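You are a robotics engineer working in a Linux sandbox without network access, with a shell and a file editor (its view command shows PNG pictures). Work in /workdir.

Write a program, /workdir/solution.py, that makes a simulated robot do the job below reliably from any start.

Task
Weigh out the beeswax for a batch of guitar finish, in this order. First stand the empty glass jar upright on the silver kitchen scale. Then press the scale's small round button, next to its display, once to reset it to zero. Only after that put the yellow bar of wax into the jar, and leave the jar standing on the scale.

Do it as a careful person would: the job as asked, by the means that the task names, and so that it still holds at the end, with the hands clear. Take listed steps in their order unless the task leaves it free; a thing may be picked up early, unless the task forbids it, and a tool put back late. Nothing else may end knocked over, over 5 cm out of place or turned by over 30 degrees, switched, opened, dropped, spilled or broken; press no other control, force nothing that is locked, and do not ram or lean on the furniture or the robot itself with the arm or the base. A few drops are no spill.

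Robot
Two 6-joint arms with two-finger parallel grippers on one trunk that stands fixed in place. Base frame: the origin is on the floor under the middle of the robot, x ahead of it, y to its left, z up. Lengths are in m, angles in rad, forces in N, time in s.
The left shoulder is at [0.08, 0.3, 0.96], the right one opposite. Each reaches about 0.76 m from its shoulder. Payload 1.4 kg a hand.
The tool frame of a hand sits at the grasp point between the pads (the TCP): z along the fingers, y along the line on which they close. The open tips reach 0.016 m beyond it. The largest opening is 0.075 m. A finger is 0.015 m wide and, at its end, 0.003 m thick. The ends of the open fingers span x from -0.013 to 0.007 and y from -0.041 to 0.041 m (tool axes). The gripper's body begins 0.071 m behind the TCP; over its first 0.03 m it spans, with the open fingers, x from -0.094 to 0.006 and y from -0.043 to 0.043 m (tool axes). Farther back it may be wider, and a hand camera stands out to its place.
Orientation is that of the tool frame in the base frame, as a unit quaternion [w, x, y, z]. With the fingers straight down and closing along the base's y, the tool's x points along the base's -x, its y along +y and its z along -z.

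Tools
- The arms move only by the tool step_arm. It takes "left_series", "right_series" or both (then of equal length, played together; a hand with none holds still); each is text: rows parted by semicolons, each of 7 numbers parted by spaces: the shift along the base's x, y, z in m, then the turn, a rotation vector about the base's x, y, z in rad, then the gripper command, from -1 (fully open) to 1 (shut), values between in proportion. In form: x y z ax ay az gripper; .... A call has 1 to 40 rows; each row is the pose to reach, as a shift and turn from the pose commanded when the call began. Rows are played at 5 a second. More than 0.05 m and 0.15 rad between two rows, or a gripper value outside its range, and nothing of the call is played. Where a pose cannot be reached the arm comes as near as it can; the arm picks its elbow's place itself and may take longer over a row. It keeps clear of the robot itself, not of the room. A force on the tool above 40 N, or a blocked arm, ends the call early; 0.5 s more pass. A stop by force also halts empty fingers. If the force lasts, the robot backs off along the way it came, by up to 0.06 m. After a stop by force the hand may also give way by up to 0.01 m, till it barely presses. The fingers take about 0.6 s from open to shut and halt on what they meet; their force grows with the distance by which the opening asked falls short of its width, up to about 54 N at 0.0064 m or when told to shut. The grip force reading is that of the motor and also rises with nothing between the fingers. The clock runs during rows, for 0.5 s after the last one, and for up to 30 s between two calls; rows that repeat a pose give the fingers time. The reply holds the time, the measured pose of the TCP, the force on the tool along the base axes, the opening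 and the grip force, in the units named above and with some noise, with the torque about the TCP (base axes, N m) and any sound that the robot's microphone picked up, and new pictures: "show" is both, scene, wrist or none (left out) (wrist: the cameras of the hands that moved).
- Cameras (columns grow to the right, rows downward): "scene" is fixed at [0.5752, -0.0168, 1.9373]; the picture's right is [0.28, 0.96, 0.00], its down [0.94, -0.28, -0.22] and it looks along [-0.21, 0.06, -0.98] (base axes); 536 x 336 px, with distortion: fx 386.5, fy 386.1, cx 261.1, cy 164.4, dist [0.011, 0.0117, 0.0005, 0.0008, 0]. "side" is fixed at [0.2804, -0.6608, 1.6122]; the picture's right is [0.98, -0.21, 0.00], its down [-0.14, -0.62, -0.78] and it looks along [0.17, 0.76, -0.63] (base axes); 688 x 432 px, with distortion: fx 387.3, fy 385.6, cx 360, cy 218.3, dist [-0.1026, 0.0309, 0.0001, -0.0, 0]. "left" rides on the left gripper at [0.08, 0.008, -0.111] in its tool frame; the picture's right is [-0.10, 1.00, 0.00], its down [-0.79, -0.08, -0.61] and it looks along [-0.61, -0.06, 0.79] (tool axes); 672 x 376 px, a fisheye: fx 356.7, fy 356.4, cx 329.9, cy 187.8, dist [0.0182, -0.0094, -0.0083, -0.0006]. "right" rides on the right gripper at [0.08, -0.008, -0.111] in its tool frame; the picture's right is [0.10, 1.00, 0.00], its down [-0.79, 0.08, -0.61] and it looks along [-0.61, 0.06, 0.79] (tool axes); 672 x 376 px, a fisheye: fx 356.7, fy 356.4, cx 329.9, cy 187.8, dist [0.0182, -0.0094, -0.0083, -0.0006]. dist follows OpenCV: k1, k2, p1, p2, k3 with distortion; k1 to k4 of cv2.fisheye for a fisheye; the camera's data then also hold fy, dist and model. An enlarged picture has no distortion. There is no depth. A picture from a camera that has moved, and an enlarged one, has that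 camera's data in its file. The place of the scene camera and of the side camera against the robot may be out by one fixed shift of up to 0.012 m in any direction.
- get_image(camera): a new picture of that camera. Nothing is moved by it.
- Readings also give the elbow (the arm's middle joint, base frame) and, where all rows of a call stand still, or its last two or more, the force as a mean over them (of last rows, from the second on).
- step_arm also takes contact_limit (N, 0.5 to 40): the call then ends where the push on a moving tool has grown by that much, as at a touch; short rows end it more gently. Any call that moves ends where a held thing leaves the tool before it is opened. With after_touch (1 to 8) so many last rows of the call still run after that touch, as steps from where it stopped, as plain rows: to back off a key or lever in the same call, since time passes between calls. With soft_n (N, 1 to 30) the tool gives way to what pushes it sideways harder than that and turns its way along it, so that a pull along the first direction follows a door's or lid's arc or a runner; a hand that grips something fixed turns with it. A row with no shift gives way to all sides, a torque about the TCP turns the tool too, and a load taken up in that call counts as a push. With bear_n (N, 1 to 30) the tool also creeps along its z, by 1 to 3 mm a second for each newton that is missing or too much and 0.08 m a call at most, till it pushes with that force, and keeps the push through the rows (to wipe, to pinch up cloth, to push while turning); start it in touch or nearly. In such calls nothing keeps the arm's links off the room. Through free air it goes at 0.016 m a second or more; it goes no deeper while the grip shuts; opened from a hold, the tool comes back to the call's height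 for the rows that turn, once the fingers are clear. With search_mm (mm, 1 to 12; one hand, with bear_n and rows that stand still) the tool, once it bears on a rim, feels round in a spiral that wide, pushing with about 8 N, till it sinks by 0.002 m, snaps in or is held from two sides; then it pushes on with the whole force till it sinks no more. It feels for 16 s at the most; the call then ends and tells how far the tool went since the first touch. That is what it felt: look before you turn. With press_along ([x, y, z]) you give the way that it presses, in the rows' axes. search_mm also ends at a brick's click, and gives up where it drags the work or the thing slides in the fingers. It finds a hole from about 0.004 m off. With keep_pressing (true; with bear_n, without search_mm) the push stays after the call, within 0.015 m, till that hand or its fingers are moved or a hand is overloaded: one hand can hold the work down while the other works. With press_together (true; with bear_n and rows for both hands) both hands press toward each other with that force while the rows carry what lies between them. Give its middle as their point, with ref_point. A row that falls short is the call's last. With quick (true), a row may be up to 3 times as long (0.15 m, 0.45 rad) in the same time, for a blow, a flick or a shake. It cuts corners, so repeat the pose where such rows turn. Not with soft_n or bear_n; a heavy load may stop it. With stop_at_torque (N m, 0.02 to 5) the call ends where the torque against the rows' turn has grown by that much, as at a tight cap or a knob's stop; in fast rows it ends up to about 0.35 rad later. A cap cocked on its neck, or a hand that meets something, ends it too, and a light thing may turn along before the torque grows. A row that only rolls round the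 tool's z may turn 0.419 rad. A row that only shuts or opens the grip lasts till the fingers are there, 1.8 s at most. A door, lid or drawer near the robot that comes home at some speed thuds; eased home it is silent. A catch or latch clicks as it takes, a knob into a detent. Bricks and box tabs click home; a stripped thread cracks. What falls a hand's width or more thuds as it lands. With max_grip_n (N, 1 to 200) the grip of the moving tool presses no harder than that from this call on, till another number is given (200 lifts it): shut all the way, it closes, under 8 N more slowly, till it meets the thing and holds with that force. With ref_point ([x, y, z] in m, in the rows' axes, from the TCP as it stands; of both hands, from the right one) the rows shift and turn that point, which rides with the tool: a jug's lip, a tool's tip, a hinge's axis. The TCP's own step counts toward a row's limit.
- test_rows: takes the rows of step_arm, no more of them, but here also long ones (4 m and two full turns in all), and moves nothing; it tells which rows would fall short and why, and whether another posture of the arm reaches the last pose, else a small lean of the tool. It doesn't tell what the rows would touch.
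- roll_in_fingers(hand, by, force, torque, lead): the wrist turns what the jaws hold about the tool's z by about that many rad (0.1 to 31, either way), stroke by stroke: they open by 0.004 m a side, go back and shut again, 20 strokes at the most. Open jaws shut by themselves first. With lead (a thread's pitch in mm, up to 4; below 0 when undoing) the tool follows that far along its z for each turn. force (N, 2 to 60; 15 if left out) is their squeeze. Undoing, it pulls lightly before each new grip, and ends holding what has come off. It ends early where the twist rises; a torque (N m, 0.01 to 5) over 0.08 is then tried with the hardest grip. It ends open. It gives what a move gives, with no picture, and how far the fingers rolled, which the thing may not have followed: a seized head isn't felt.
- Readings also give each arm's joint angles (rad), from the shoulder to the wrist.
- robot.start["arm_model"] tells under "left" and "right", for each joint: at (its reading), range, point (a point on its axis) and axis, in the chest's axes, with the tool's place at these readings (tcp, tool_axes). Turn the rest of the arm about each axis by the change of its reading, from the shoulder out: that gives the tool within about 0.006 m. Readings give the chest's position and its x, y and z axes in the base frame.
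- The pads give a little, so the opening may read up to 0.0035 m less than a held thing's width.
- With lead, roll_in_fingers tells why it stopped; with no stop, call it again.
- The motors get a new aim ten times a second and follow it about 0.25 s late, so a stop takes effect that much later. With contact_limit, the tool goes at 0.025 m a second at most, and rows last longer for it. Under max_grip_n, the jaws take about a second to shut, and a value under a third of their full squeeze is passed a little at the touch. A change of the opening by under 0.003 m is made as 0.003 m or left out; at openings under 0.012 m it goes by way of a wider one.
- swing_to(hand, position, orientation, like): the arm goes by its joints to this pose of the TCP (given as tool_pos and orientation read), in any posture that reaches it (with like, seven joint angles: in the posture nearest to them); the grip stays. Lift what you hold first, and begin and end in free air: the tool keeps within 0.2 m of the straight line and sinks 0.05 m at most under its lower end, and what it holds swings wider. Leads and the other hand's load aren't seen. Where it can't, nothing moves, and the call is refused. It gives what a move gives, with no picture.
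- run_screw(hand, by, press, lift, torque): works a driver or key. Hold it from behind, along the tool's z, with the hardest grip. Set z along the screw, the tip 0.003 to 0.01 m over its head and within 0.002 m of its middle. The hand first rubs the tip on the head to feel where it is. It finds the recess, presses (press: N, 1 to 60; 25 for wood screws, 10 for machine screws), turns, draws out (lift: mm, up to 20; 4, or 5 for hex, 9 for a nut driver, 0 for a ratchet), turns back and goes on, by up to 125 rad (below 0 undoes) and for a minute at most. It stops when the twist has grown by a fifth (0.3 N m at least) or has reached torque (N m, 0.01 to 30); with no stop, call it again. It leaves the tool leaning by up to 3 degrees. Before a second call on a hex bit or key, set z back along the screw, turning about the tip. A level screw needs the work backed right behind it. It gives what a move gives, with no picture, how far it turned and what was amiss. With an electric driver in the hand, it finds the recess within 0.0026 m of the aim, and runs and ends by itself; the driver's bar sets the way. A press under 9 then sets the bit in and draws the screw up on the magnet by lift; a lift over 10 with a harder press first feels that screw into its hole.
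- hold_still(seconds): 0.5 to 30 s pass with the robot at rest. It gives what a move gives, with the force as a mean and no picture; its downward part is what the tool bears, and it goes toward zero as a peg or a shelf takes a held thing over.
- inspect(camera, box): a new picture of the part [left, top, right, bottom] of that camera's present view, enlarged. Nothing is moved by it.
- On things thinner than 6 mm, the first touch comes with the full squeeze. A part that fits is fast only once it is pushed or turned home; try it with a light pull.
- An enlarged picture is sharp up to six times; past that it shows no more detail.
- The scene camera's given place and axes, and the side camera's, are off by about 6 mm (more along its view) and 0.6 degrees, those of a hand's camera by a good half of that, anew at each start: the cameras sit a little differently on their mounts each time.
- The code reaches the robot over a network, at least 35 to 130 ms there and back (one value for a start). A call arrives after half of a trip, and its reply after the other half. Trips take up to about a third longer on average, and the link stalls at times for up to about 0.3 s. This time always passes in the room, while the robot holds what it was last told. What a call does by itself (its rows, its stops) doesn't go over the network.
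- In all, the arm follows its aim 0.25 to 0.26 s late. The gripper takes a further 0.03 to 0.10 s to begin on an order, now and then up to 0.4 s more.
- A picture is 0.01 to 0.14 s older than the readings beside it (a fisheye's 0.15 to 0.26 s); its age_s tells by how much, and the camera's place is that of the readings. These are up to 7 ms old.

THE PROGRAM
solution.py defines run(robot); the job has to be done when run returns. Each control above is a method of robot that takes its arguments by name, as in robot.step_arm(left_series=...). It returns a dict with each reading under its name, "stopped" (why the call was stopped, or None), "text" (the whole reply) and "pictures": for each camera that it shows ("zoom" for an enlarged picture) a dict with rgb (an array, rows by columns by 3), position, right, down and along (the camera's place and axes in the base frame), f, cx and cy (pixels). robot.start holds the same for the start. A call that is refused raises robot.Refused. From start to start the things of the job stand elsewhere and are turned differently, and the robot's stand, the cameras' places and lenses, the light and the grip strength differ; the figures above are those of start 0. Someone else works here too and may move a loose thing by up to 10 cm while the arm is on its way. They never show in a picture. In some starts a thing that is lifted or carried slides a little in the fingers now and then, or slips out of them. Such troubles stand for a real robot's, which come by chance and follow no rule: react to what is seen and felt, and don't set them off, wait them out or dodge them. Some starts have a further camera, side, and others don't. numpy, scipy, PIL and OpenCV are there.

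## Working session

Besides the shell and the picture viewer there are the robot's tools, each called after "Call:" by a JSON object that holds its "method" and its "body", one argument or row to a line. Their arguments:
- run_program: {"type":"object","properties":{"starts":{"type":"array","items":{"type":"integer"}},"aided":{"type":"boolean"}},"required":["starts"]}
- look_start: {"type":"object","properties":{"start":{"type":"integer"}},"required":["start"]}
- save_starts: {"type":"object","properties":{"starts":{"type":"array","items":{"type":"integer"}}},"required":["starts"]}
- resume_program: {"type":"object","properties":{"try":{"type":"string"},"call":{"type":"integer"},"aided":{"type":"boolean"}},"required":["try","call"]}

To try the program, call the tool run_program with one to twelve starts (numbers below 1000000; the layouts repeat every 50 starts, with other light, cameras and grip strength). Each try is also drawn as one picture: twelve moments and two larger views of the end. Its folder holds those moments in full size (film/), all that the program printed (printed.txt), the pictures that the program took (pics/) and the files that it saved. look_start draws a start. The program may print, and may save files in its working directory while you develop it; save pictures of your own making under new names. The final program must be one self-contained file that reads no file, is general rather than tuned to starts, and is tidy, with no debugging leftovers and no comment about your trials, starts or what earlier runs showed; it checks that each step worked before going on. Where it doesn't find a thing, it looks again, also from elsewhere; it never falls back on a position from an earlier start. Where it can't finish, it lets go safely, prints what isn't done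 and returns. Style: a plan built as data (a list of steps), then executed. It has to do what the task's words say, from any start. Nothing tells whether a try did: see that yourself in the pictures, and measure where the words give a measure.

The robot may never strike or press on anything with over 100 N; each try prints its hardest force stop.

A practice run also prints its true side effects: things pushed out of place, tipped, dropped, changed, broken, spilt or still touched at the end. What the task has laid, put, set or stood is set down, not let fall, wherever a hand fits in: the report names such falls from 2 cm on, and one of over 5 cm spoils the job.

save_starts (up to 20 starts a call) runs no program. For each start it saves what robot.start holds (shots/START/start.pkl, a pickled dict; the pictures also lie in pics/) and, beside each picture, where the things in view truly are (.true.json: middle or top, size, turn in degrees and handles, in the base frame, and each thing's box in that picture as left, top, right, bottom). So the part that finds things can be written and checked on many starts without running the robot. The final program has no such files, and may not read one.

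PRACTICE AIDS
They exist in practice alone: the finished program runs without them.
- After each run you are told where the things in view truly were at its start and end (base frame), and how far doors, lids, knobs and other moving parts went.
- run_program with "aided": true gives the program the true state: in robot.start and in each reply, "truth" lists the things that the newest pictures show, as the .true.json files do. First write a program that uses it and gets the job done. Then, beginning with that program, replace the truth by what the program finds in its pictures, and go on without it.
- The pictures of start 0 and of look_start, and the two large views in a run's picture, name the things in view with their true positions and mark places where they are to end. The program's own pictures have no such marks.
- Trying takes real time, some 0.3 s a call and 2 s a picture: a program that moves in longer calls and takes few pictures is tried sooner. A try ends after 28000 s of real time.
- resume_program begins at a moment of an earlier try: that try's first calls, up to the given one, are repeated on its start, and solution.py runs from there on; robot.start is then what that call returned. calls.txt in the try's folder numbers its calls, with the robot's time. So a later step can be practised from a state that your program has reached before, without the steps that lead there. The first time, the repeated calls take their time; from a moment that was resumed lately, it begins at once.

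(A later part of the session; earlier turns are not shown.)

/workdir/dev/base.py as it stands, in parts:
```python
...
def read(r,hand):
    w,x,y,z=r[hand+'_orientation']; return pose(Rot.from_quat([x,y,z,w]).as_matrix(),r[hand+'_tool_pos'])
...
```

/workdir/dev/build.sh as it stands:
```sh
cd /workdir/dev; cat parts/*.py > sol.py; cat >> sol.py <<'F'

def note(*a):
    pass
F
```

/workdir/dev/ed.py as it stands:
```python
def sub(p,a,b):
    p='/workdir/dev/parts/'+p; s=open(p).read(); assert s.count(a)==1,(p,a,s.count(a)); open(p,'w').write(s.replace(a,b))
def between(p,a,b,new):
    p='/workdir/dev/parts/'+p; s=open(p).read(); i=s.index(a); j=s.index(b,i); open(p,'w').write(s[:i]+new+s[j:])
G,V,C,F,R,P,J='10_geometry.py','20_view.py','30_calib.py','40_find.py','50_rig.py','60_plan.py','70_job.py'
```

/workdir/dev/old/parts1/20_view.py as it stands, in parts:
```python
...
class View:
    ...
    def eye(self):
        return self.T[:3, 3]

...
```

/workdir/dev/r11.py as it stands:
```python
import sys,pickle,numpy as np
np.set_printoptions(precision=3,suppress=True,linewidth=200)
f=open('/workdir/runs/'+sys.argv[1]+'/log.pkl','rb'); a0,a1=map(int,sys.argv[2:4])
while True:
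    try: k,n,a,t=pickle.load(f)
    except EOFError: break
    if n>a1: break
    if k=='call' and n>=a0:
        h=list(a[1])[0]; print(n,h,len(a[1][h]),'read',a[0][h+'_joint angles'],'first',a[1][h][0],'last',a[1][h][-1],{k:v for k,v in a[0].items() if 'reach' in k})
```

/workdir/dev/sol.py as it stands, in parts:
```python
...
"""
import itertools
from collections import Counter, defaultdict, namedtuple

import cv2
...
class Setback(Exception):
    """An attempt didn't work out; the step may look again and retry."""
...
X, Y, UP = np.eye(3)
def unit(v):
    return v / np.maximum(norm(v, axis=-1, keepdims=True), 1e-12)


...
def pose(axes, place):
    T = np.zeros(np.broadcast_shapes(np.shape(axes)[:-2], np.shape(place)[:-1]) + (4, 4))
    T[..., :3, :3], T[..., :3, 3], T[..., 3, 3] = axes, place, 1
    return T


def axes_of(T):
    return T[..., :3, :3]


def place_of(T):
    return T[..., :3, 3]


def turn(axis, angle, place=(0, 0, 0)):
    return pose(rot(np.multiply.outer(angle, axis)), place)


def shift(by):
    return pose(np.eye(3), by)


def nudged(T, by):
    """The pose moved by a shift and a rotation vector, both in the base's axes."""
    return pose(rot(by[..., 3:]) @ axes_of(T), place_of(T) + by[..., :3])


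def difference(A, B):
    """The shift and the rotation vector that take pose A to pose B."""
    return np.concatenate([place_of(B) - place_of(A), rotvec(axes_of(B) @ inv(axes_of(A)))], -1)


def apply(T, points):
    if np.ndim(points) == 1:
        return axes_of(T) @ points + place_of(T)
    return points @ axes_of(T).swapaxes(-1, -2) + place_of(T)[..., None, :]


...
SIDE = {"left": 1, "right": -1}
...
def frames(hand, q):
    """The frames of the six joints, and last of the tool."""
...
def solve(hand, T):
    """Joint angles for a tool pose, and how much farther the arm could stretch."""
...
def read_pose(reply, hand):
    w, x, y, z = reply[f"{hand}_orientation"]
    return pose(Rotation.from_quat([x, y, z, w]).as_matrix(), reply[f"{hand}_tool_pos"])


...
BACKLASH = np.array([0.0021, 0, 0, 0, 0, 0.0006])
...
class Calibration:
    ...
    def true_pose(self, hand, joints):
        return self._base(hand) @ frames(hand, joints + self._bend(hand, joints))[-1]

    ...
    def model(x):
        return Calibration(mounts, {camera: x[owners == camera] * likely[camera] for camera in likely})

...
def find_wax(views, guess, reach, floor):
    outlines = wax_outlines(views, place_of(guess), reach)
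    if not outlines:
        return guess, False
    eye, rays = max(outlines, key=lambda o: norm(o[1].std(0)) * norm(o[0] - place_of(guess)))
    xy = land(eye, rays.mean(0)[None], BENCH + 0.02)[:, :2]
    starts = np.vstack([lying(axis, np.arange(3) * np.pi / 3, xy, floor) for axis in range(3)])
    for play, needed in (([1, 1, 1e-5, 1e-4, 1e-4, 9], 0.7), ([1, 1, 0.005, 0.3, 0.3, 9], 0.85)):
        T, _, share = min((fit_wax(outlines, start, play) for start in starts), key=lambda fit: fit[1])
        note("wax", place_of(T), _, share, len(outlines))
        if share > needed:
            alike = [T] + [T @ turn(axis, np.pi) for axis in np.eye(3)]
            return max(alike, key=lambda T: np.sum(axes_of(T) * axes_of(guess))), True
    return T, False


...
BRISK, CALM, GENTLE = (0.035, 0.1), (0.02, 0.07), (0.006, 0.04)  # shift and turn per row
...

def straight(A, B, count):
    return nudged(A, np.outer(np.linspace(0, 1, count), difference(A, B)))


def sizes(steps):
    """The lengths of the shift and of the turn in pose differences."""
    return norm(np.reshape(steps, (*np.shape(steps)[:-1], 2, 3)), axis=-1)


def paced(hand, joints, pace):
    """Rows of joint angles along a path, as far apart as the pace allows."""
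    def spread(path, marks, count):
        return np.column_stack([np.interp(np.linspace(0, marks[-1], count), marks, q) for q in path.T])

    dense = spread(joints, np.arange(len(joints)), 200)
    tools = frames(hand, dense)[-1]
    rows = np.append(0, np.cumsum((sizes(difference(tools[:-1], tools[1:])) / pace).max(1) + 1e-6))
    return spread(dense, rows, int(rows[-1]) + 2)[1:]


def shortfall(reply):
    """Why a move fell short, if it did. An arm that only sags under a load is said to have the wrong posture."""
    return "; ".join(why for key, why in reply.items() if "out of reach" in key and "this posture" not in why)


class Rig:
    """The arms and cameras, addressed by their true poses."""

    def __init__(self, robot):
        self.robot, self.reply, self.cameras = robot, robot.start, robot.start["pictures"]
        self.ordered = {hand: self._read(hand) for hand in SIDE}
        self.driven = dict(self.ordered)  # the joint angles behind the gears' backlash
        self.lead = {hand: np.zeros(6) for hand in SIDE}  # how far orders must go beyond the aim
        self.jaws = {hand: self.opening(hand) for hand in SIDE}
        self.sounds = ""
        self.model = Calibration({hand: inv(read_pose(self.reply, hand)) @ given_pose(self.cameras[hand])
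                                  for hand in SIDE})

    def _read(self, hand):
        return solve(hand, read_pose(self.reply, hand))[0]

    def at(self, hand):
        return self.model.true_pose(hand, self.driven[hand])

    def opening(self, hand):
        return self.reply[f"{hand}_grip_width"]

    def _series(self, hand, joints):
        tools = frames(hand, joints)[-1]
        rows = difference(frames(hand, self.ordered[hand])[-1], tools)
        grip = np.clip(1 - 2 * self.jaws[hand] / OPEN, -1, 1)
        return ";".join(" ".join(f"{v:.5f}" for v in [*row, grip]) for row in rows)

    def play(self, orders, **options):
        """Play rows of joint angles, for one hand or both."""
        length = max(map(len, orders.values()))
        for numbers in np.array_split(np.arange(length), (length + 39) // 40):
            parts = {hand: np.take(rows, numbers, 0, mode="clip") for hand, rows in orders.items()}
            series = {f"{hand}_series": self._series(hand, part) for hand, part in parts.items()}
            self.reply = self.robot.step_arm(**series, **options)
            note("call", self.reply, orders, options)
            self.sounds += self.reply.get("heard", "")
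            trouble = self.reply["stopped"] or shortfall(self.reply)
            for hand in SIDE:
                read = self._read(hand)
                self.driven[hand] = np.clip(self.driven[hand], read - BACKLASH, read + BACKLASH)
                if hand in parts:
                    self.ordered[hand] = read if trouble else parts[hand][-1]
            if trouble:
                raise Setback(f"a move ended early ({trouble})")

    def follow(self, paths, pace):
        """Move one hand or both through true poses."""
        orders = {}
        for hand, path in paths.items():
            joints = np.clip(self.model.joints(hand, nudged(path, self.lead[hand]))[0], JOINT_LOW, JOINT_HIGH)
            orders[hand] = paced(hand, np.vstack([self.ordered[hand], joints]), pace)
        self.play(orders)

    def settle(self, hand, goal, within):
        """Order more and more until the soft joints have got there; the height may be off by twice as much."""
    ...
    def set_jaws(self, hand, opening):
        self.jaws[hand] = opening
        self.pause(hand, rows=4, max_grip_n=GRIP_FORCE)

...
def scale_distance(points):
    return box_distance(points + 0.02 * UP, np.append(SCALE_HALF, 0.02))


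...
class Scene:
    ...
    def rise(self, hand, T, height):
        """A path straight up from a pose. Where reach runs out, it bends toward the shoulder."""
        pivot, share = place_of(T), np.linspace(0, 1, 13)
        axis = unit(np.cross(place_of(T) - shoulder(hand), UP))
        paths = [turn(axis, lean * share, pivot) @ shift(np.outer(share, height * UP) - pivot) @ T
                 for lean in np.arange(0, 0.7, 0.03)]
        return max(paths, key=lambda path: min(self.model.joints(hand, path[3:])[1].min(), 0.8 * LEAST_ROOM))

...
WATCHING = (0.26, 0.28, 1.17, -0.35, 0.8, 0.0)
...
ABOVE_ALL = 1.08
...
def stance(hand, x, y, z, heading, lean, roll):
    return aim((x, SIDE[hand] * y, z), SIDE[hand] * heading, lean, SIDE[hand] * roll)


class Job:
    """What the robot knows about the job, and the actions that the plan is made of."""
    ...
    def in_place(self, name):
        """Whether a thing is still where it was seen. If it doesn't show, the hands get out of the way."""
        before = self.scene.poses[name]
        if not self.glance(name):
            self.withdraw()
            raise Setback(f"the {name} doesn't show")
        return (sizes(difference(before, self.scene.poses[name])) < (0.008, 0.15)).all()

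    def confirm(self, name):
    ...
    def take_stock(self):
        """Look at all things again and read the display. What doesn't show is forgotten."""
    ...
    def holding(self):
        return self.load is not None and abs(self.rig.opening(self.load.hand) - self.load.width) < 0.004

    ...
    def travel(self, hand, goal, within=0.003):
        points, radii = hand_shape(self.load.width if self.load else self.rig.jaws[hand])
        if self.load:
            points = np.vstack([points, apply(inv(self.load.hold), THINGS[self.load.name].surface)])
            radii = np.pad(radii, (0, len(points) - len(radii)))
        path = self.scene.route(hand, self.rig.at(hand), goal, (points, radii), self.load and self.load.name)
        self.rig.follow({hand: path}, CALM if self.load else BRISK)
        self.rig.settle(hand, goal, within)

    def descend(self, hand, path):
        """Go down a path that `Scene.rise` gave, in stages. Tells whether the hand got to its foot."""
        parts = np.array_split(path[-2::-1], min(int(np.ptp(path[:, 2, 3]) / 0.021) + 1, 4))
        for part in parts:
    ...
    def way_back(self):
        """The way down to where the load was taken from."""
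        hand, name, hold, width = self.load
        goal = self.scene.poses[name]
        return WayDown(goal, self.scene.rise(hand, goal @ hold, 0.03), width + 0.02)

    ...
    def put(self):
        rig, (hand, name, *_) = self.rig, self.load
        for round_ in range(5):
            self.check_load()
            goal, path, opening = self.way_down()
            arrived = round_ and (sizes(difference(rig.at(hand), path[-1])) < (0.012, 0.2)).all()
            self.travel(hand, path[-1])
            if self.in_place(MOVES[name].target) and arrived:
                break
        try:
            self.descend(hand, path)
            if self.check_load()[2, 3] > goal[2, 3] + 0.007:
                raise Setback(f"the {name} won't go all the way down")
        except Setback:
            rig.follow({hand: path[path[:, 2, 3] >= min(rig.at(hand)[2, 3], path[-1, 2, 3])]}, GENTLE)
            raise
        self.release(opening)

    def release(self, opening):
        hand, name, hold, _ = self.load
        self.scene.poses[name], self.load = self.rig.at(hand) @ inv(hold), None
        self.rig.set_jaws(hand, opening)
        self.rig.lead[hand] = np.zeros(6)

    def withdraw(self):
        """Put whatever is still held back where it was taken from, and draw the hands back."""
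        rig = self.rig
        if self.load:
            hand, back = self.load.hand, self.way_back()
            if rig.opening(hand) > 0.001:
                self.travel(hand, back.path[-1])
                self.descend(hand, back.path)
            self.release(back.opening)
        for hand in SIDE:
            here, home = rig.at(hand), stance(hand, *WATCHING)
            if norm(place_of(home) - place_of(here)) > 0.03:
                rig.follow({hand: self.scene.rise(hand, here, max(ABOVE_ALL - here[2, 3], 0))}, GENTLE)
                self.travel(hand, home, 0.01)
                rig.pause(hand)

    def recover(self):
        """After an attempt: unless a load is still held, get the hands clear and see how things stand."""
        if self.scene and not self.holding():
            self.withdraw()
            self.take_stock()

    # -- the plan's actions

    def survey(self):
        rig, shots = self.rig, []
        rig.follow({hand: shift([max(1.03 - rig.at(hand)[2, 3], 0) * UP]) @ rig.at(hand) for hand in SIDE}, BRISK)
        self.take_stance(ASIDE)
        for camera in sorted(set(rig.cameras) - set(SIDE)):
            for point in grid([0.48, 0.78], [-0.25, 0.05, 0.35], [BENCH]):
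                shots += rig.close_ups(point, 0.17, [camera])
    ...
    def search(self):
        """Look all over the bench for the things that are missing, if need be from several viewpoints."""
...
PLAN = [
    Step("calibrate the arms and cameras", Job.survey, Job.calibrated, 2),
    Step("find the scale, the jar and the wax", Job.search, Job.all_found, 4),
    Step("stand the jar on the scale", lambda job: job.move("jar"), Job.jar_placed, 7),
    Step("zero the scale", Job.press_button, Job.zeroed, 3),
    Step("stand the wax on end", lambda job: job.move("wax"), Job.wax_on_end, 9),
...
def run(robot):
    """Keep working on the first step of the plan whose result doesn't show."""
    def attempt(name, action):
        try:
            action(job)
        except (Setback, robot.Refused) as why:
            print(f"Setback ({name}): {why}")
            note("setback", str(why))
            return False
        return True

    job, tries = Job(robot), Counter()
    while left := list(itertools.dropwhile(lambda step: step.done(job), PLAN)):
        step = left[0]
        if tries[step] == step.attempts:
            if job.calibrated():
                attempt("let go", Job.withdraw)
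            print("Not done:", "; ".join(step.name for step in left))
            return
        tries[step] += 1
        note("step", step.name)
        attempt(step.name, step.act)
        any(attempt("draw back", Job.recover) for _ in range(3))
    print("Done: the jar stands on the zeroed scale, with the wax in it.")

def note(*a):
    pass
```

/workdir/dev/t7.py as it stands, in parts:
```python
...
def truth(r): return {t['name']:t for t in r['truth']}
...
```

```bash
cd /workdir && python dev/r11.py 016_start113 155 164 | cut -c1-600;  python dev/r11.py 016_start113 187 189 | cut -c1-600; python dev/r11.py 016_start113 295 299 | cut -c1-600; cat > dev/st3.py <<'E'
import pickle,sys,glob,numpy as np,re,collections
def load(p):
    f=open(p,'rb')
    while True:
        try: yield pickle.load(f)
        except Exception: return
for r in sorted(sum([glob.glob(f'/workdir/runs/{k}_start*') for k in sys.argv[1:]],[])):
    out=[]
    for kind,n,a,tr in load(r+'/log.pkl'):
        if kind=='call':
            for k,v in a[0].items():
                if 'reach' in k: out.append((n,v[:150]))
    if out: print(r[14:],len(out),out[:2])
E
python dev/st3.py 012 013 014 015 016
```

```text
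159 left 4 read [0.588, 0.735, 0.0, 0.791, 0.885, 1.557, -0.021] first [ 0.591  0.709  0.772  0.863  1.563 -0.023] last [ 0.591  0.709  0.772  0.863  1.563 -0.023] {'left hand out of reach, approached as far as the arm can': "row 1 (row 1: the arm can't take that pose from this posture; short by 0.0 m and 0.07 rad)"}
160 left 14 read [0.583, 0.946, 0.0, 0.29, 1.215, 1.555, -0.021] first [ 0.59   0.714  0.778  0.868  1.562 -0.023] last [ 0.586  0.778  0.503  1.07   1.556 -0.021] {'left hand out of reach, approached as far as the arm can': "row 9 (row 9: the arm can't take that pose from this posture; short by 0.007 m and 0.0 rad)"}
161 left 16 read [0.585, 0.949, 0.0, 0.288, 1.234, 1.557, -0.019] first [ 0.582  0.89   0.345  1.189  1.554 -0.022] last [-0.069 -0.478  1.511  1.401  1.28  -0.326] {'left hand out of reach, approached as far as the arm can': "row 1 (row 1: the arm can't take that pose from this posture; short by 0.01 m and 0.035 rad)"}
162 left 8 read [0.588, 0.808, 0.0, 0.456, 1.178, 1.607, 0.03] first [-0.08  -0.473  1.486  1.415  1.276 -0.326] last [-0.162 -0.437  1.301  1.52   1.246 -0.326] {}
163 left 1 read [0.586, 0.749, 0.0, 0.576, 1.101, 1.606, 0.033] first [-0.183 -0.454  1.324  1.5    1.22  -0.329] last [-0.183 -0.454  1.324  1.5    1.22  -0.329] {}
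164 left 1 read [0.586, 0.721, 0.0, 0.634, 1.065, 1.604, 0.033] first [-0.191 -0.454  1.325  1.5    1.209 -0.331] last [-0.191 -0.454  1.325  1.5    1.209 -0.331] {}
187 left 74 read [0.578, 0.843, 0.0, 0.365, 1.185, 1.592, 0.035] first [-0.192 -0.435  1.317  1.493  1.199 -0.326] last [0.577 0.57  0.722 1.01  1.673 0.089] {'left hand out of reach, approached as far as the arm can': "row 3 (row 3: the arm can't take that pose from this posture; short by 0.005 m and 0.0 rad)"}
188 left 74 read [0.574, 0.88, 0.0, 0.309, 1.206, 1.59, 0.028] first [-0.192 -0.435  1.317  1.493  1.199 -0.326] last [0.577 0.57  0.722 1.01  1.673 0.089] {'left hand out of reach, approached as far as the arm can': "row 1 (row 1: the arm can't take that pose from this posture; short by 0.005 m and 0.0 rad)"}
189 left 12 read [-0.019, -0.45, 0.0, 1.539, 1.37, 1.278, -0.29] first [0.565 0.472 0.864 0.975 1.642 0.083] last [-0.206 -0.454  1.327  1.501  1.191 -0.333] {}
295 right 4 read [0.188, 0.878, 0.0, 0.911, 1.168, 2.236, -1.792] first [ 0.18   0.81   1.028  1.076  2.255 -1.809] last [ 0.18   0.81   1.028  1.076  2.255 -1.809] {}
296 right 24 read [0.211, 0.859, 0.0, 0.443, 1.457, 2.255, -1.766] first [ 0.184  0.849  0.962  1.128  2.244 -1.8  ] last [ 0.203  0.738  0.69   1.392  2.278 -1.781] {}
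297 right 21 read [0.211, 0.86, 0.0, 0.428, 1.454, 2.251, -1.761] first [ 0.206  0.847  0.447  1.463  2.243 -1.748] last [-0.093 -0.535  1.505  1.37   1.279 -0.329] {'right hand out of reach, approached as far as the arm can': 'row 1 (row 1: joint 4 at its end (1 is at the shoulder); short by 0.012 m and 0.052 rad)'}
298 right 1 read [0.213, 0.81, 0.0, 0.559, 1.415, 2.25, -1.758] first [ 0.212  0.775  0.598  1.336  2.258 -1.764] last [ 0.212  0.775  0.598  1.336  2.258 -1.764] {}
299 right 21 read [-0.155, -0.559, 0.0, 1.525, 1.395, 1.19, -0.419] first [ 0.207  0.791  0.57   1.417  2.236 -1.736] last [-0.093 -0.535  1.505  1.37   1.279 -0.329] {}
012_start11 2 [(151, "row 1 (row 1: the arm can't take that pose from this posture; short by 0.0 m and 0.052 rad)"), (262, 'row 1 (row 1: joint 4 at its end (1 is at the shoulder); short by 0.004 m and 0.017 rad)')]
012_start28 2 [(153, "row 1 (row 1: the arm can't take that pose from this posture; short by 0.0 m and 0.052 rad)"), (154, 'row 10 (row 10: the arm is stretched; short by 0.007 m and 0.0 rad)')]
016_start113 7 [(159, "row 1 (row 1: the arm can't take that pose from this posture; short by 0.0 m and 0.07 rad)"), (160, "row 9 (row 9: the arm can't take that pose from this posture; short by 0.007 m and 0.0 rad)")]
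016_start126 18 [(142, "row 1 (row 1: the arm can't take that pose from this posture; short by 0.0 m and 0.07 rad)"), (143, "row 9 (row 9: the arm can't take that pose from this posture; short by 0.006 m and 0.0 rad)")]
```

```bash
cd /workdir/dev && cat > r12.py <<'E'
import sys,pickle,numpy as np
from sol import *
np.set_printoptions(precision=1,suppress=True,linewidth=200)
f=open('/workdir/runs/'+sys.argv[1]+'/log.pkl','rb'); a0,a1=map(int,sys.argv[2:4])
while True:
    try: k,n,a,t=pickle.load(f)
    except EOFError: break
    if n>a1: break
    if k=='call' and n>=a0:
        h=list(a[1])[0]; O=frames(h,a[1][h][-1])[-1]; Rd=read_pose(a[0],h)
        print(n,h[0],len(a[1][h]),'t',a[0]['clock'],'read-ordered',difference(O,Rd)*([1000]*3+[57.3]*3),'stretch ord %.1f read %.1f'%(1000*solve(h,O)[1],1000*solve(h,Rd)[1]),[v for k,v in a[0].items() if 'reach' in k])
        if len(sys.argv)>4: print(a[0]['text'])
E
python r12.py 016_start126 142 142 t; python r12.py 016_start126 128 144; echo; python r12.py 012_start11 148 156;  python r12.py 012_start11 259 266; echo; python r12.py 012_start28 146 158; echo; python r12.py 016_start113 290 302
```

```text
142 l 4 t 107.0 read-ordered [ -5.6   4.5 -25.5   2.1   4.1  -0.3] stretch ord 20.9 read 21.4 ["row 1 (row 1: the arm can't take that pose from this posture; short by 0.0 m and 0.07 rad)"]
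clock: 107.0
left_tool_pos: [0.5324, -0.0267, 1.0155]
left_orientation: [0.356, 0.271, 0.888, -0.102]
left_wrist_force: [0.0, 1.1, 0.0]
left_mean force: [0.09, 0.32, -0.35]
left_ft_torque: [-0.01, 0.0, 0.0]
left_grip_width: 0.0256
left_finger_force: 0.1
left_joint angles: [0.611, 0.733, 0.0, 0.822, 0.826, 1.595, 0.009]
left_elbow: [0.2211, 0.187, 1.1559]
left hand out of reach, approached as far as the arm can: row 1 (row 1: the arm can't take that pose from this posture; short by 0.0 m and 0.07 rad)
right_tool_pos: [0.264, -0.2786, 1.1684]
right_orientation: [0.378, -0.15, 0.91, 0.08]
right_wrist_force: [0.2, 2.4, -2.9]
right_mean force: [-0.19, 1.67, -2.86]
right_ft_torque: [-0.06, -0.05, 0.04]
right_grip_width: 0.0749
right_finger_force: 0.1
right_joint angles: [-0.101, -0.49, 0.0, 1.517, 1.381, 1.239, -0.298]
right_elbow: [-0.044, -0.2889, 1.193]
left joints allow a turn about the tool's z of: [2.094, -2.094]
chest position: [0.0001, 0.0, 0.9599]
chest axes: [[1.0, 0.0, 0.0], [0.0, 1.0, 0.0], [0.0, 0.0, 1.0]]
129 l 4 t 99.0 read-ordered [ -4.8   3.  -18.    1.7   3.   -0.1] stretch ord 8.7 read 8.8 []
130 l 1 t 99.7 read-ordered [ -2.6   2.6 -23.    2.1   3.   -0.3] stretch ord 10.3 read 10.4 []
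131 l 1 t 100.5 read-ordered [ -2.7   3.  -24.7   2.1   3.3  -0.1] stretch ord 10.8 read 11.2 []
136 l 3 t 102.2 read-ordered [ -4.    3.2 -22.8   2.    3.4  -0.4] stretch ord 20.5 read 20.2 []
137 l 1 t 103.0 read-ordered [ -4.3   2.6 -22.8   1.6   3.5  -0.2] stretch ord 20.9 read 21.4 []
142 l 4 t 107.0 read-ordered [ -5.6   4.5 -25.5   2.1   4.1  -0.3] stretch ord 20.9 read 21.4 ["row 1 (row 1: the arm can't take that pose from this posture; short by 0.0 m and 0.07 rad)"]
143 l 14 t 109.5 read-ordered [  0.3  -1.8 -41.7   4.    6.   -0.3] stretch ord 9.3 read 1.3 ["row 9 (row 9: the arm can't take that pose from this posture; short by 0.006 m and 0.0 rad)"]
144 l 17 t 110.3 read-ordered [ 263.7 -308.  -130.6    1.5    1.1  -14.2] stretch ord 101.4 read 0.6 ["row 1 (row 1: the arm can't take that pose from this posture; short by 0.018 m and 0.07 rad)"]

151 r 4 t 116.2 read-ordered [ -6.4  -1.7 -12.9  -0.8   3.6  -0.4] stretch ord 87.2 read 86.4 ["row 1 (row 1: the arm can't take that pose from this posture; short by 0.0 m and 0.052 rad)"]
152 r 12 t 119.3 read-ordered [ 6.2  1.2 14.5 -0.  -1.1 -0.3] stretch ord 50.0 read 39.7 []
153 r 10 t 122.0 read-ordered [ 8.6  2.8  8.5 -0.3 -0.2  0.3] stretch ord 96.2 read 87.3 []
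154 r 3 t 123.2 read-ordered [ 9.5  2.5 13.5 -0.  -1.  -0.1] stretch ord 102.8 read 91.3 []
155 r 2 t 124.2 read-ordered [ 9.5  2.5 13.5 -0.  -1.  -0.1] stretch ord 102.8 read 91.3 []
260 r 4 t 198.7 read-ordered [ 6.3  2.2  6.8 -0.4  1.6  0.5] stretch ord 65.1 read 52.4 []
261 r 24 t 204.2 read-ordered [ 8.2  2.6  4.7 -0.3  0.8  0.3] stretch ord 25.3 read 14.5 []
262 r 4 t 210.8 read-ordered [-0.9 -0.3  3.3  0.4  3.4 -0.2] stretch ord 25.2 read 13.7 ['row 1 (row 1: joint 4 at its end (1 is at the shoulder); short by 0.004 m and 0.017 rad)']
263 r 3 t 217.3 read-ordered [ 0.3  0.2 -0.5  0.   0.3  0.2] stretch ord 29.8 read 28.5 []
264 r 26 t 223.2 read-ordered [ 1.4 -0.5  7.1  0.4 -0.2  0.4] stretch ord 101.0 read 94.2 []
265 r 2 t 224.2 read-ordered [ 1.3 -0.5  7.1  0.4 -0.2  0.4] stretch ord 101.0 read 94.2 []

146 l 2 t 104.9 read-ordered [ -4.2   5.5 -12.8   2.    2.2  -0.1] stretch ord 7.9 read 8.6 []
147 l 3 t 106.1 read-ordered [ -0.6   5.5 -15.4   1.8   2.1   0.1] stretch ord 16.7 read 16.4 []
148 l 1 t 107.0 read-ordered [ -2.6   5.8 -15.4   1.9   2.2   0. ] stretch ord 16.3 read 17.1 []
153 l 4 t 109.8 read-ordered [ -3.1   6.7 -16.5   2.3   2.5   0. ] stretch ord 16.3 read 16.7 ["row 1 (row 1: the arm can't take that pose from this posture; short by 0.0 m and 0.052 rad)"]
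154 l 12 t 112.4 read-ordered [ 3.  -5.  -0.4  0.2  0.6 -0. ] stretch ord 6.3 read -0.2 ['row 10 (row 10: the arm is stretched; short by 0.007 m and 0.0 rad)']
155 r 11 t 115.2 read-ordered [ 1.9 -3.4  3.   0.1 -0.5 -0.5] stretch ord 72.0 read 72.1 []
156 r 1 t 116.1 read-ordered [ 2.  -2.9  3.9  0.1 -0.6 -0.5] stretch ord 71.9 read 71.8 []

290 r 1 t 220.9 read-ordered [ 4.1  7.3 -6.   0.9  2.4 -0.1] stretch ord 39.5 read 27.7 []
295 r 4 t 223.1 read-ordered [ 4.4  7.2 -5.8  0.9  2.1  0.1] stretch ord 39.5 read 29.0 []
296 r 24 t 228.6 read-ordered [18.2 10.5  6.2  2.2 -3.5  0.3] stretch ord 13.0 read 2.4 []
297 r 21 t 229.4 read-ordered [334.5 -43.3 -80.7 -90.   29.2  56.9] stretch ord 99.7 read 2.7 ['row 1 (row 1: joint 4 at its end (1 is at the shoulder); short by 0.012 m and 0.052 rad)']
298 r 1 t 230.2 read-ordered [ -5.9   0.7 -11.4  -0.3   4.    0. ] stretch ord 8.2 read 6.4 []
299 r 21 t 235.0 read-ordered [-8.8 -0.2 -3.3 -0.  -0.4  3.5] stretch ord 99.7 read 102.8 []
300 r 2 t 236.0 read-ordered [-8.8 -0.2 -3.3 -0.1 -0.4  3.5] stretch ord 99.7 read 102.9 []
```

```bash
cd /workdir && cat > dev/exp1.py <<'E'
import numpy as np, sol
from sol import *
np.set_printoptions(precision=1,suppress=True,linewidth=200)
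def run(robot):
    rig=Rig(robot); h='left'
    def show(tag,r=None):
        r=r or rig.reply
        O=frames(h,rig.ordered[h])[-1]
        print(tag,'t',r['clock'],place_of(read_pose(r,h))*1000,'read-ord',difference(O,read_pose(r,h))*([1000]*3+[57.3]*3),r['stopped'],[v for k,v in r.items() if 'reach' in k])
    def swing(q):
        T=frames(h,q)[-1]; x,y,z,w=Rotation.from_matrix(axes_of(T)).as_quat()
        try:
            rig.reply=robot.swing_to(hand=h,position=[float(v) for v in place_of(T)],orientation=[float(v) for v in (w,x,y,z)],like=[float(v) for v in np.insert(q,2,0)])
            rig.ordered[h]=q; show('swing')
        except robot.Refused as e: print('refused',e)
    def go(T,pace=BRISK):
        try: rig.follow({h:T[None]},pace)
        except Setback as e: print('setback',e)
        show('go')
    home=stance(h,*WATCHING); far=stance(h,0.55,0.1,1.10,-0.4,0.7,0)
    print('stretch',solve(h,far)[1])
    go(shift(0.15*UP)@rig.at(h)); go(home); go(far); go(home); go(far)
    swing(rig.ordered[h]); print(rig.reply['text']); go(home)
    for k in range(3):
        go(far); q=rig.ordered[h]
        r=robot.step_arm(left_series=';'.join(f'{0.02*i} 0 0 0 0 0 -1' for i in range(1,8))); show('over',r); rig.reply=r
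        r=robot.step_arm(left_series='0 0 0 0 0 0 -1;0 0 0 0 0 0 -1'); show('still',r); rig.reply=r
        print(robot.test_rows(left_series='0 0 0 0 0 0 -1')['text'])
        if k==0: swing(q)
        if k==1: swing(rig._read(h))
        if k==2:
            q=rig._read(h); print(q*1000); q[2]+=0.15; q[1]-=0.075; q[3]-=0.075; swing(q)
        go(home)
E
cat > solution.py <<'E'
import sys; sys.path.insert(0,'/workdir/dev')
from exp1 import run
E
```

```text
(no output)
```

Call:
{"method": "run_program", "body": {
  "starts": [126],
  "aided": true
}}

```text
start 126: the program ran to its end; ended at 41 s after 25 calls; force stops 0; side effects: none; picture: runs/017_start126/film.png
truly, at the start (base frame, m): brush jar middle [0.597, 0.25, 0.955], turned 65.0 degrees; kitchen scale middle [0.562, -0.008, 0.909], turned -97.0 degrees; kitchen scale tare button middle [0.47, -0.052, 0.919], slid to -0.0 (shut 0.0, open 0.002); beeswax bar middle [0.401, -0.207, 0.912], turned 21.0 degrees; pencil middle [0.68, 0.207, 0.904], turned -82.0 degrees; try square middle [0.712, 0.483, 0.908], turned -88.0 degrees; eraser middle [0.7, 0.35, 0.906], turned -70.0 degrees
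truly, at the end (base frame, m): brush jar middle [0.597, 0.25, 0.955], turned 65.0 degrees; kitchen scale middle [0.562, -0.008, 0.909], turned -97.0 degrees; kitchen scale tare button middle [0.47, -0.052, 0.919], slid to -0.0 (shut 0.0, open 0.002); beeswax bar middle [0.401, -0.207, 0.912], turned 21.0 degrees
truly, parts that move: kitchen scale tare button slides from 0 (shut) to 2 (open) mm: -0 at the start, -0 to -0 on the way, -0 at the end
.1 -7.8  0.3  1.  -0.1] None []
clock: 13.4
left_tool_pos: [0.5438, 0.1026, 1.0934]
left_orientation: [0.335, 0.187, 0.921, -0.069]
left_wrist_force: [6.3, -3.0, 3.3]
left_ft_torque: [0.0, 0.13, 0.0]
left_grip_width: 0.0749
left_finger_force: 0.1
left_joint angles: [0.384, 0.768, 0.0, 0.377, 1.299, 1.557, -0.012]
left_elbow: [0.2479, 0.2239, 1.1502]
right_tool_pos: [0.306, -0.2998, 0.8843]
right_orientation: [0.001, -0.005, 1.0, -0.003]
right_wrist_force: [-0.3, 0.0, -0.5]
right_ft_torque: [0.04, -0.03, 0.03]
right_grip_width: 0.0749
right_finger_force: 0.0
right_joint angles: [0.005, 0.14, 0.0, 2.066, 0.935, 1.576, -0.005]
right_elbow: [0.1169, -0.3, 1.2208]
chest position: [0.0001, 0.0, 0.9599]
chest axes: [[1.0, 0.0, 0.0], [0.0, 1.0, 0.0], [0.0, 0.0, 1.0]]
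go t 16.2 [ 264.3  280.4 1173.1] read-ord [ 4.4  0.7  1.5  0.  -0.6  0.5] None []
go t 19.2 [ 540.7  102.3 1106.8] read-ord [-2.6 -0.4  5.6 -0.2 -0.6 -0.1] None []
over t 20.0 [ 544.6  101.5 1103.8] read-ord [ 1.3 -1.2  2.6 -0.2 -0.6 -0.1] None ["row 1 (row 1: the arm can't take that pose from this posture; short by 0.018 m and 0.0 rad)"]
still t 20.9 [ 544.6  101.5 1103.9] read-ord [ 1.3 -1.2  2.7 -0.2 -0.6 -0.1] None []
every row is in reach
swing t 21.8 [ 543.7  102.3 1104.4] read-ord [ 0.4 -0.4  3.2 -0.3 -0.5 -0. ] None []
go t 24.6 [ 262.3  280.7 1174. ] read-ord [ 2.4  1.   2.4  0.1 -0.5  0.3] None []
go t 27.3 [ 541.3  107.5 1103.9] read-ord [-2.   4.8  2.7 -0.1  0.1 -0.3] None []
over t 28.1 [ 541.2  107.3 1104. ] read-ord [-2.1  4.6  2.8 -0.1  0.1 -0.3] None ["row 1 (row 1: the arm can't take that pose from this posture; short by 0.02 m and 0.0 rad)"]
still t 29.0 [ 541.2  107.3 1104. ] read-ord [-2.1  4.6  2.8 -0.1  0.1 -0.3] None []
every row is in reach
swing t 29.9 [ 541.3  107.5 1101.8] read-ord [ 0.1  0.2 -2.2  0.2  0.2  0. ] None []
go t 32.6 [ 263.   280.3 1174.2] read-ord [ 3.1  0.6  2.6  0.2 -0.7  0.4] None []
go t 35.5 [ 540.7  103.3 1107. ] read-ord [-2.6  0.6  5.8 -0.2 -0.6 -0.1] None []
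over t 36.4 [ 546.   101.8 1103.6] read-ord [ 2.7 -0.9  2.4 -0.4 -0.7 -0.2] None ["row 1 (row 1: the arm can't take that pose from this posture; short by 0.017 m and 0.0 rad)"]
still t 37.4 [ 546.   101.7 1103.9] read-ord [ 2.7 -1.   2.7 -0.4 -0.7 -0.2] None []
every row is in reach
[ 384.3  770.5  340.2 1300.1 1557.3  -13.8]
swing t 38.3 [ 545.   102.1 1091.4] read-ord [  2.2  -0.9 -10.5   0.4   1.3  -0.1] None []
go t 41.1 [ 264.7  280.4 1172.6] read-ord [ 4.8  0.7  1.   0.4 -0.5  0.5] None []
```

```bash
cd /workdir && head -8 runs/017_start126/printed.txt | cut -c1-250; python - <<'E'
s=open('/workdir/dev/exp1.py').read()
i=s.index("    home=stance")
s=s[:i]+'''    home=stance(h,*WATCHING); far=stance(h,0.52,0.12,1.09,-0.4,0.75,0)
    print('stretch',solve(h,far)[1])
    go(shift(0.15*UP)@rig.at(h)); go(home); go(far); go(home)
    for k in range(3):
        print(k); go(far); q=rig.ordered[h]
        r=robot.step_arm(left_series='-0.03 0.02 0.01 0 0.1 0.1 -1'); show('raw',r); rig.reply=r
        if k==0: swing(q)
        if k==1: swing(rig._read(h))
        if k==2: rig.ordered[h]=rig._read(h)
        go(home)
    swing(rig.ordered[h])
    rig.follow({'right':shift([0.15*UP])@rig.at('right')},BRISK)
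    rig.follow({'right':stance('right',0.42,0.03,1.12,-0.6,0.8,0)[None]},BRISK)
    go(stance(h,0.42,0.2,1.12,-0.6,0.8,0)); go(stance(h,0.42,0.0,1.12,-0.6,0.8,0),CALM)
    swing(rig._read(h)); go(home)
'''
open('/workdir/dev/exp1.py','w').write(s)
E
```

```text
stretch -0.007814556384043825
go t 1.6 [ 314.1  297.9 1035.4] read-ord [ 1.4  0.  -5.7  0.   0.6  0. ] None []
go t 3.9 [ 258.   279.3 1167.6] read-ord [-1.9 -0.4 -4.  -0.   1.3  0.5] None []
go t 6.8 [ 540.9  104.4 1104. ] read-ord [-2.4  1.7  2.8 -0.2 -0.  -0.3] None []
go t 9.6 [ 264.9  281.9 1174.4] read-ord [ 5.   2.2  2.8  0.1 -0.3  0.5] None []
go t 12.6 [ 544.3  102.7 1098.7] read-ord [ 1.   0.  -2.5 -0.   0.4 -0.1] None []
swing t 13.4 [ 543.8  102.6 1093.4] read-ord [ 0.5 -0.1 -7.8  0.3  1.  -0.1] None []
clock: 13.4
```

Call:
{"method": "run_program", "body": {
  "starts": [126],
  "aided": true
}}

```text
start 126: the program ran to its end; ended at 40 s after 22 calls; force stops 0; side effects: none; picture: runs/018_start126/film.png
truly, at the start (base frame, m): brush jar middle [0.597, 0.25, 0.955], turned 65.0 degrees; kitchen scale middle [0.562, -0.008, 0.909], turned -97.0 degrees; kitchen scale tare button middle [0.47, -0.052, 0.919], slid to -0.0 (shut 0.0, open 0.002); beeswax bar middle [0.401, -0.207, 0.912], turned 21.0 degrees; pencil middle [0.68, 0.207, 0.904], turned -82.0 degrees; try square middle [0.712, 0.483, 0.908], turned -88.0 degrees; eraser middle [0.7, 0.35, 0.906], turned -70.0 degrees
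truly, at the end (base frame, m): brush jar middle [0.597, 0.25, 0.955], turned 65.0 degrees; kitchen scale middle [0.562, -0.008, 0.909], turned -97.0 degrees; kitchen scale tare button middle [0.47, -0.052, 0.919], slid to -0.0 (shut 0.0, open 0.002); beeswax bar middle [0.401, -0.207, 0.912], turned 21.0 degrees; pencil middle [0.68, 0.207, 0.904], turned -82.0 degrees
truly, parts that move: kitchen scale tare button slides from 0 (shut) to 2 (open) mm: -0 at the start, -0 to -0 on the way, -0 at the end
stretch 0.03662426496513904
go t 1.6 [ 313.3  298.1 1035.1] read-ord [ 0.6  0.2 -6.   0.   0.5 -0.1] None []
go t 4.1 [ 259.2  279.7 1169.6] read-ord [-0.7  0.  -2.   0.   1.2  0.3] None []
go t 6.7 [ 514.7  123.1 1094.9] read-ord [-4.7  2.9 -1.5  0.2  0.6 -0.4] None []
go t 9.3 [ 264.6  281.4 1174.3] read-ord [ 4.7  1.7  2.7  0.1 -0.8  0.4] None []
0
go t 11.9 [ 516.8  123.1 1097.5] read-ord [-2.6  2.9  1.1  0.1  0.3 -0.3] None []
raw t 12.7 [ 492.4  138.  1098.8] read-ord [-27.   17.8   2.4   0.4   6.5   5.1] None []
swing t 13.5 [ 518.1  123.8 1104.4] read-ord [-1.3  3.6  8.  -0.2 -0.8  0.7] None []
go t 16.1 [ 261.9  278.7 1174.2] read-ord [ 2.  -1.   2.6  0.3 -0.6  0.3] None []
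1
go t 18.6 [ 514.9  123.9 1096. ] read-ord [-4.5  3.7 -0.4  0.1  0.7 -0.2] None []
raw t 19.4 [ 491.5  138.8 1098.7] read-ord [-27.9  18.6   2.3   0.3   6.3   5. ] None []
swing t 20.1 [ 491.4  138.2 1098.5] read-ord [-0.1 -0.6 -0.2 -0.1  0.1 -0.2] None []
go t 22.5 [ 263.   280.7 1175.1] read-ord [ 3.1  1.   3.5  0.2 -0.5  0.5] None []
2
go t 25.0 [ 517.6  124.1 1097.1] read-ord [-1.8  3.9  0.7  0.4  0.6 -0.1] None []
raw t 25.8 [ 491.8  138.7 1098.9] read-ord [-27.6  18.5   2.5   0.3   6.8   4.9] None []
go t 28.1 [ 259.7  282.3 1182.3] read-ord [-0.2  2.6 10.7 -0.3 -1.9  1.3] None []
swing t 28.9 [ 258.8  279.3 1172.4] read-ord [-1.1 -0.4  0.8 -0.2 -0.2  0.1] None []
go t 35.0 [ 416.2  202.9 1126.8] read-ord [-3.2  3.1  2.9 -0.  -0.3 -0.1] None []
go t 37.8 [ 436.7   66.2 1129.1] read-ord [17.3 65.6  3.3  6.  -1.1 11.5] None []
refused it found no way there; nothing moved
go t 40.4 [ 263.5  279.6 1174.4] read-ord [ 3.6 -0.1  2.8 -0.1 -0.8  0.6] None []
```

```bash
cd /workdir/dev && python - <<'E'
from ed import *
sub(G,'''import itertools
''','''import itertools
import re
''')
between(R,'def shortfall(reply):','class Rig:','''def aim_after(reply, hand, rows):
    """The joint angles that an arm aims at after a call.

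    A stop leaves it aiming at where it is. A row that falls short ends the call, less what it lacks.
    """
    read = read_pose(reply, hand)
    short = re.search(r"row (\\d+):.*short by (\\S+) m and (\\S+) rad", reply["text"])
    if reply["stopped"]:
        return solve(hand, read)[0]
    if not short:
        return rows[-1]
    row = frames(hand, rows[int(short[1]) - 1])[-1]
    lack = unit(difference(row, read).reshape(2, 3)) * [[float(short[2])], [float(short[3])]]
    return solve(hand, nudged(row, lack.ravel()))[0]


''')
between(R,'    def _read(self, hand):','    def at(self','')
sub(R,'''{hand: self._read(hand) for hand in SIDE}''','''{hand: solve(hand, read_pose(self.reply, hand))[0] for hand in SIDE}''')
between(R,'    def play(self, orders','    def follow(self','''    def _take_in(self, reply):
        self.reply, self.sounds = reply, self.sounds + reply.get("heard", "")
        for hand in SIDE:
            read = solve(hand, read_pose(reply, hand))[0]
            self.driven[hand] = np.clip(self.driven[hand], read - BACKLASH, read + BACKLASH)

    def play(self, orders, **options):
        """Play rows of joint angles, for one hand or both."""
        length = max(map(len, orders.values()))
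        for numbers in np.array_split(np.arange(length), (length + 39) // 40):
            parts = {hand: np.take(rows, numbers, 0, mode="clip") for hand, rows in orders.items()}
            series = {f"{hand}_series": self._series(hand, rows) for hand, rows in parts.items()}
            self._take_in(self.robot.step_arm(**series, **options))
            note("call", self.reply, orders, options)
            self.ordered.update({hand: aim_after(self.reply, hand, rows) for hand, rows in parts.items()})
            if self.reply["stopped"]:
                raise Setback(self.reply["stopped"])
            for hand, rows in parts.items():
                if not alike(*frames(hand, [self.ordered[hand], rows[-1]])[-1], 0.01, 0.15):
                    raise Setback(f"the {hand} hand fell short")

    def anchor(self, hand):
        """Rows only count from the last aim; this orders that aim outright, so that no offset stays."""
        T = frames(hand, self.ordered[hand])[-1]
        quaternion = np.roll(Rotation.from_matrix(axes_of(T)).as_quat(), 1)
        self._take_in(self.robot.swing_to(hand=hand, position=place_of(T).tolist(), orientation=quaternion.tolist(),
                                          like=np.insert(self.ordered[hand], 2, 0).tolist()))
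        note("call", self.reply, {hand: [self.ordered[hand]]}, "swing")

''')
between(R,'def straight(A, B, count):','def paced(','')
sub(G,'''def apply(T, points):''','''def sizes(steps):
    """The lengths of the shift and of the turn in pose differences."""
    return norm(np.reshape(steps, (*np.shape(steps)[:-1], 2, 3)), axis=-1)


def alike(A, B, distance, angle):
    return (sizes(difference(A, B)) < (distance, angle)).all()


def straight(A, B, count):
    return nudged(A, np.outer(np.linspace(0, 1, count), difference(A, B)))


def apply(T, points):''')
sub(F,'''            alike = [T] + [T @ turn(axis, np.pi) for axis in np.eye(3)]
            return max(alike, key''','''            twins = [T] + [T @ turn(axis, np.pi) for axis in np.eye(3)]
            return max(twins, key''')
sub(J,'''        return (sizes(difference(before, self.scene.poses[name])) < (0.008, 0.15)).all()
''','''        return alike(before, self.scene.poses[name], 0.008, 0.15)
''')
sub(J,'''round_ and (sizes(difference(rig.at(hand), path[-1])) < (0.012, 0.2)).all()''','''round_ and alike(rig.at(hand), path[-1], 0.012, 0.2)''')
sub(J,'''        self.rig.settle(hand, goal, within)

''','''        self.rig.settle(hand, goal, within)
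        if not alike(self.rig.at(hand), goal, 0.03, 0.3):
            raise Setback(f"the {hand} hand didn't arrive")

''')
between(J,'    def withdraw(self):','    # -- the plan\'s actions','''    def withdraw(self):
        """Put whatever is still held back where it was taken from, and draw the hands back."""
        rig, poses = self.rig, self.scene.poses
        if self.load:
            (hand, name, *_), back = self.load, self.way_back()
            if rig.opening(hand) > 0.001:
                self.travel(hand, back.path[-1])
                self.descend(hand, back.path)
            self.release(back.opening)
            poses[name] = pose(axes_of(back.goal), [*poses[name][:2, 3], back.goal[2, 3]])
        for hand in SIDE:
            here, home = rig.at(hand), stance(hand, *WATCHING)
            if not alike(here, home, 0.03, 0.3):
                rig.lead[hand] = np.zeros(6)
                rig.follow({hand: self.scene.rise(hand, here, max(ABOVE_ALL - here[2, 3], 0))}, GENTLE)
                self.travel(hand, home, 0.02)
                rig.anchor(hand)

    def recover(self):
        """After an attempt: unless a load is still held, get the hands clear and see how things stand."""
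        if self.load:
            self.rig.set_jaws(self.load.hand, 0)
        if self.scene and not self.holding():
            self.withdraw()
            self.take_stock()

''')
E
sh build.sh; grep -n "_read\|shortfall" sol.py; python - <<'E'
import sys,pickle,numpy as np
sys.path.insert(0,'/workdir/dev')
from sol import *
np.set_printoptions(precision=1,suppress=True,linewidth=200)
for run,ns in (('012_start11',[151,262]),('016_start126',[142,143,144,167]),('016_start113',[186,297])):
    f=open('/workdir/runs/'+run+'/log.pkl','rb')
    while True:
        try: k,n,a,t=pickle.load(f)
        except EOFError: break
        if k=='call' and n in ns:
            h=list(a[1])[0]; q=aim_after(a[0],h,a[1][h]); print(run,n,'aim-read',difference(read_pose(a[0],h),frames(h,q)[-1])*([1000]*3+[57.3]*3), alike(*frames(h,[q,a[1][h][-1]])[-1],.01,.15))
E
```

```text
012_start11 151 aim-read [ 6.4  1.7 12.9  0.2 -0.8  0.1] True
012_start11 262 aim-read [-1.6 -0.6 -2.3 -0.1  0.5 -0. ] True
016_start126 142 aim-read [ 5.6 -4.5 25.5 -0.3 -0.5  0. ] True
016_start126 143 aim-read [ 0.9  0.1  7.9 -2.9 -4.6  0.2] False
016_start126 144 aim-read [-3.7  2.5 -6.5  0.9  1.4 -0. ] False
016_start126 167 aim-read [ 4.2  9.9 -2.6  0.7 -0.1  0.9] True
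016_start113 186 aim-read [ 6.1 10.1  1.   0.8 -1.2  0.5] True
016_start113 297 aim-read [ 5.4  3.8  1.9 -0.9 -1.1  1.3] False
```

```bash
cd /workdir/dev && python - <<'E'
from ed import *
sub(J,'''    job, tries = Job(robot), Counter()
''','''    job, tries, able = Job(robot), Counter(), True
''')
sub(J,'''        if tries[step] == step.attempts:
''','''        if tries[step] == step.attempts or not able:
''')
sub(J,'''        any(attempt("draw back", Job.recover) for _ in range(3))
''','''        able = any(attempt("draw back", Job.recover) for _ in range(4))
''')
E
sh build.sh; cat > exp2.py <<'E'
"""Dev only: lets the jar go near the scale's edge while it is carried, to see how the program copes."""
import numpy as np, sol, devlog
from sol import *
def run(robot):
    seed=int(robot.start['pictures']['scene']['cx']*1000)+int(robot.start['pictures']['scene']['f']*10)
    d=np.random.default_rng(seed).uniform(0.0,0.045); state={}
    init=Job.__init__
    def jinit(s,r): init(s,r); state['job']=s
    Job.__init__=jinit; series=Rig._series
    def ser(s,hand,joints):
        t=series(s,hand,joints); job=state['job']
        if job.load and job.load.name=='jar' and 'done' not in state and len(joints)>7:
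            P=place_of(nudged(s.model.true_pose(hand,np.array(joints)),-s.lead[hand])@inv(job.load.hold)); P[:,2]=0.91
            dist=scale_distance(apply(inv(job.scene.poses['scale']),P))
            if dist.min()<0:
                k=int(np.abs(dist-d-0.005).argmin()); state['done']=1; rows=[r.split() for r in t.split(';')]
                for i in range(k,min(k+2,len(rows))): rows[i][6]='0.6'
                print('let go at',round(dist[k],3)); t=';'.join(' '.join(r) for r in rows)
        return t
    Rig._series=ser
    stock=Job.take_stock
    def tstock(s):
        stock(s); print('jar',{k:s.rig.robot.truth['brush jar'][k] for k in('centre','tilt','foot_top_z')},'jar' in s.scene.poses and (apply(s.scene.poses['jar'],0.055*UP).round(3),round(np.degrees(np.arccos(min(s.scene.poses['jar'][2,2],1))))))
    Job.take_stock=tstock
    del PLAN[3:]
    devlog.run(robot)
E
cat > ../solution.py <<'E'
import sys; sys.path.insert(0,'/workdir/dev')
from exp2 import run
E
```

```text
(no output)
```

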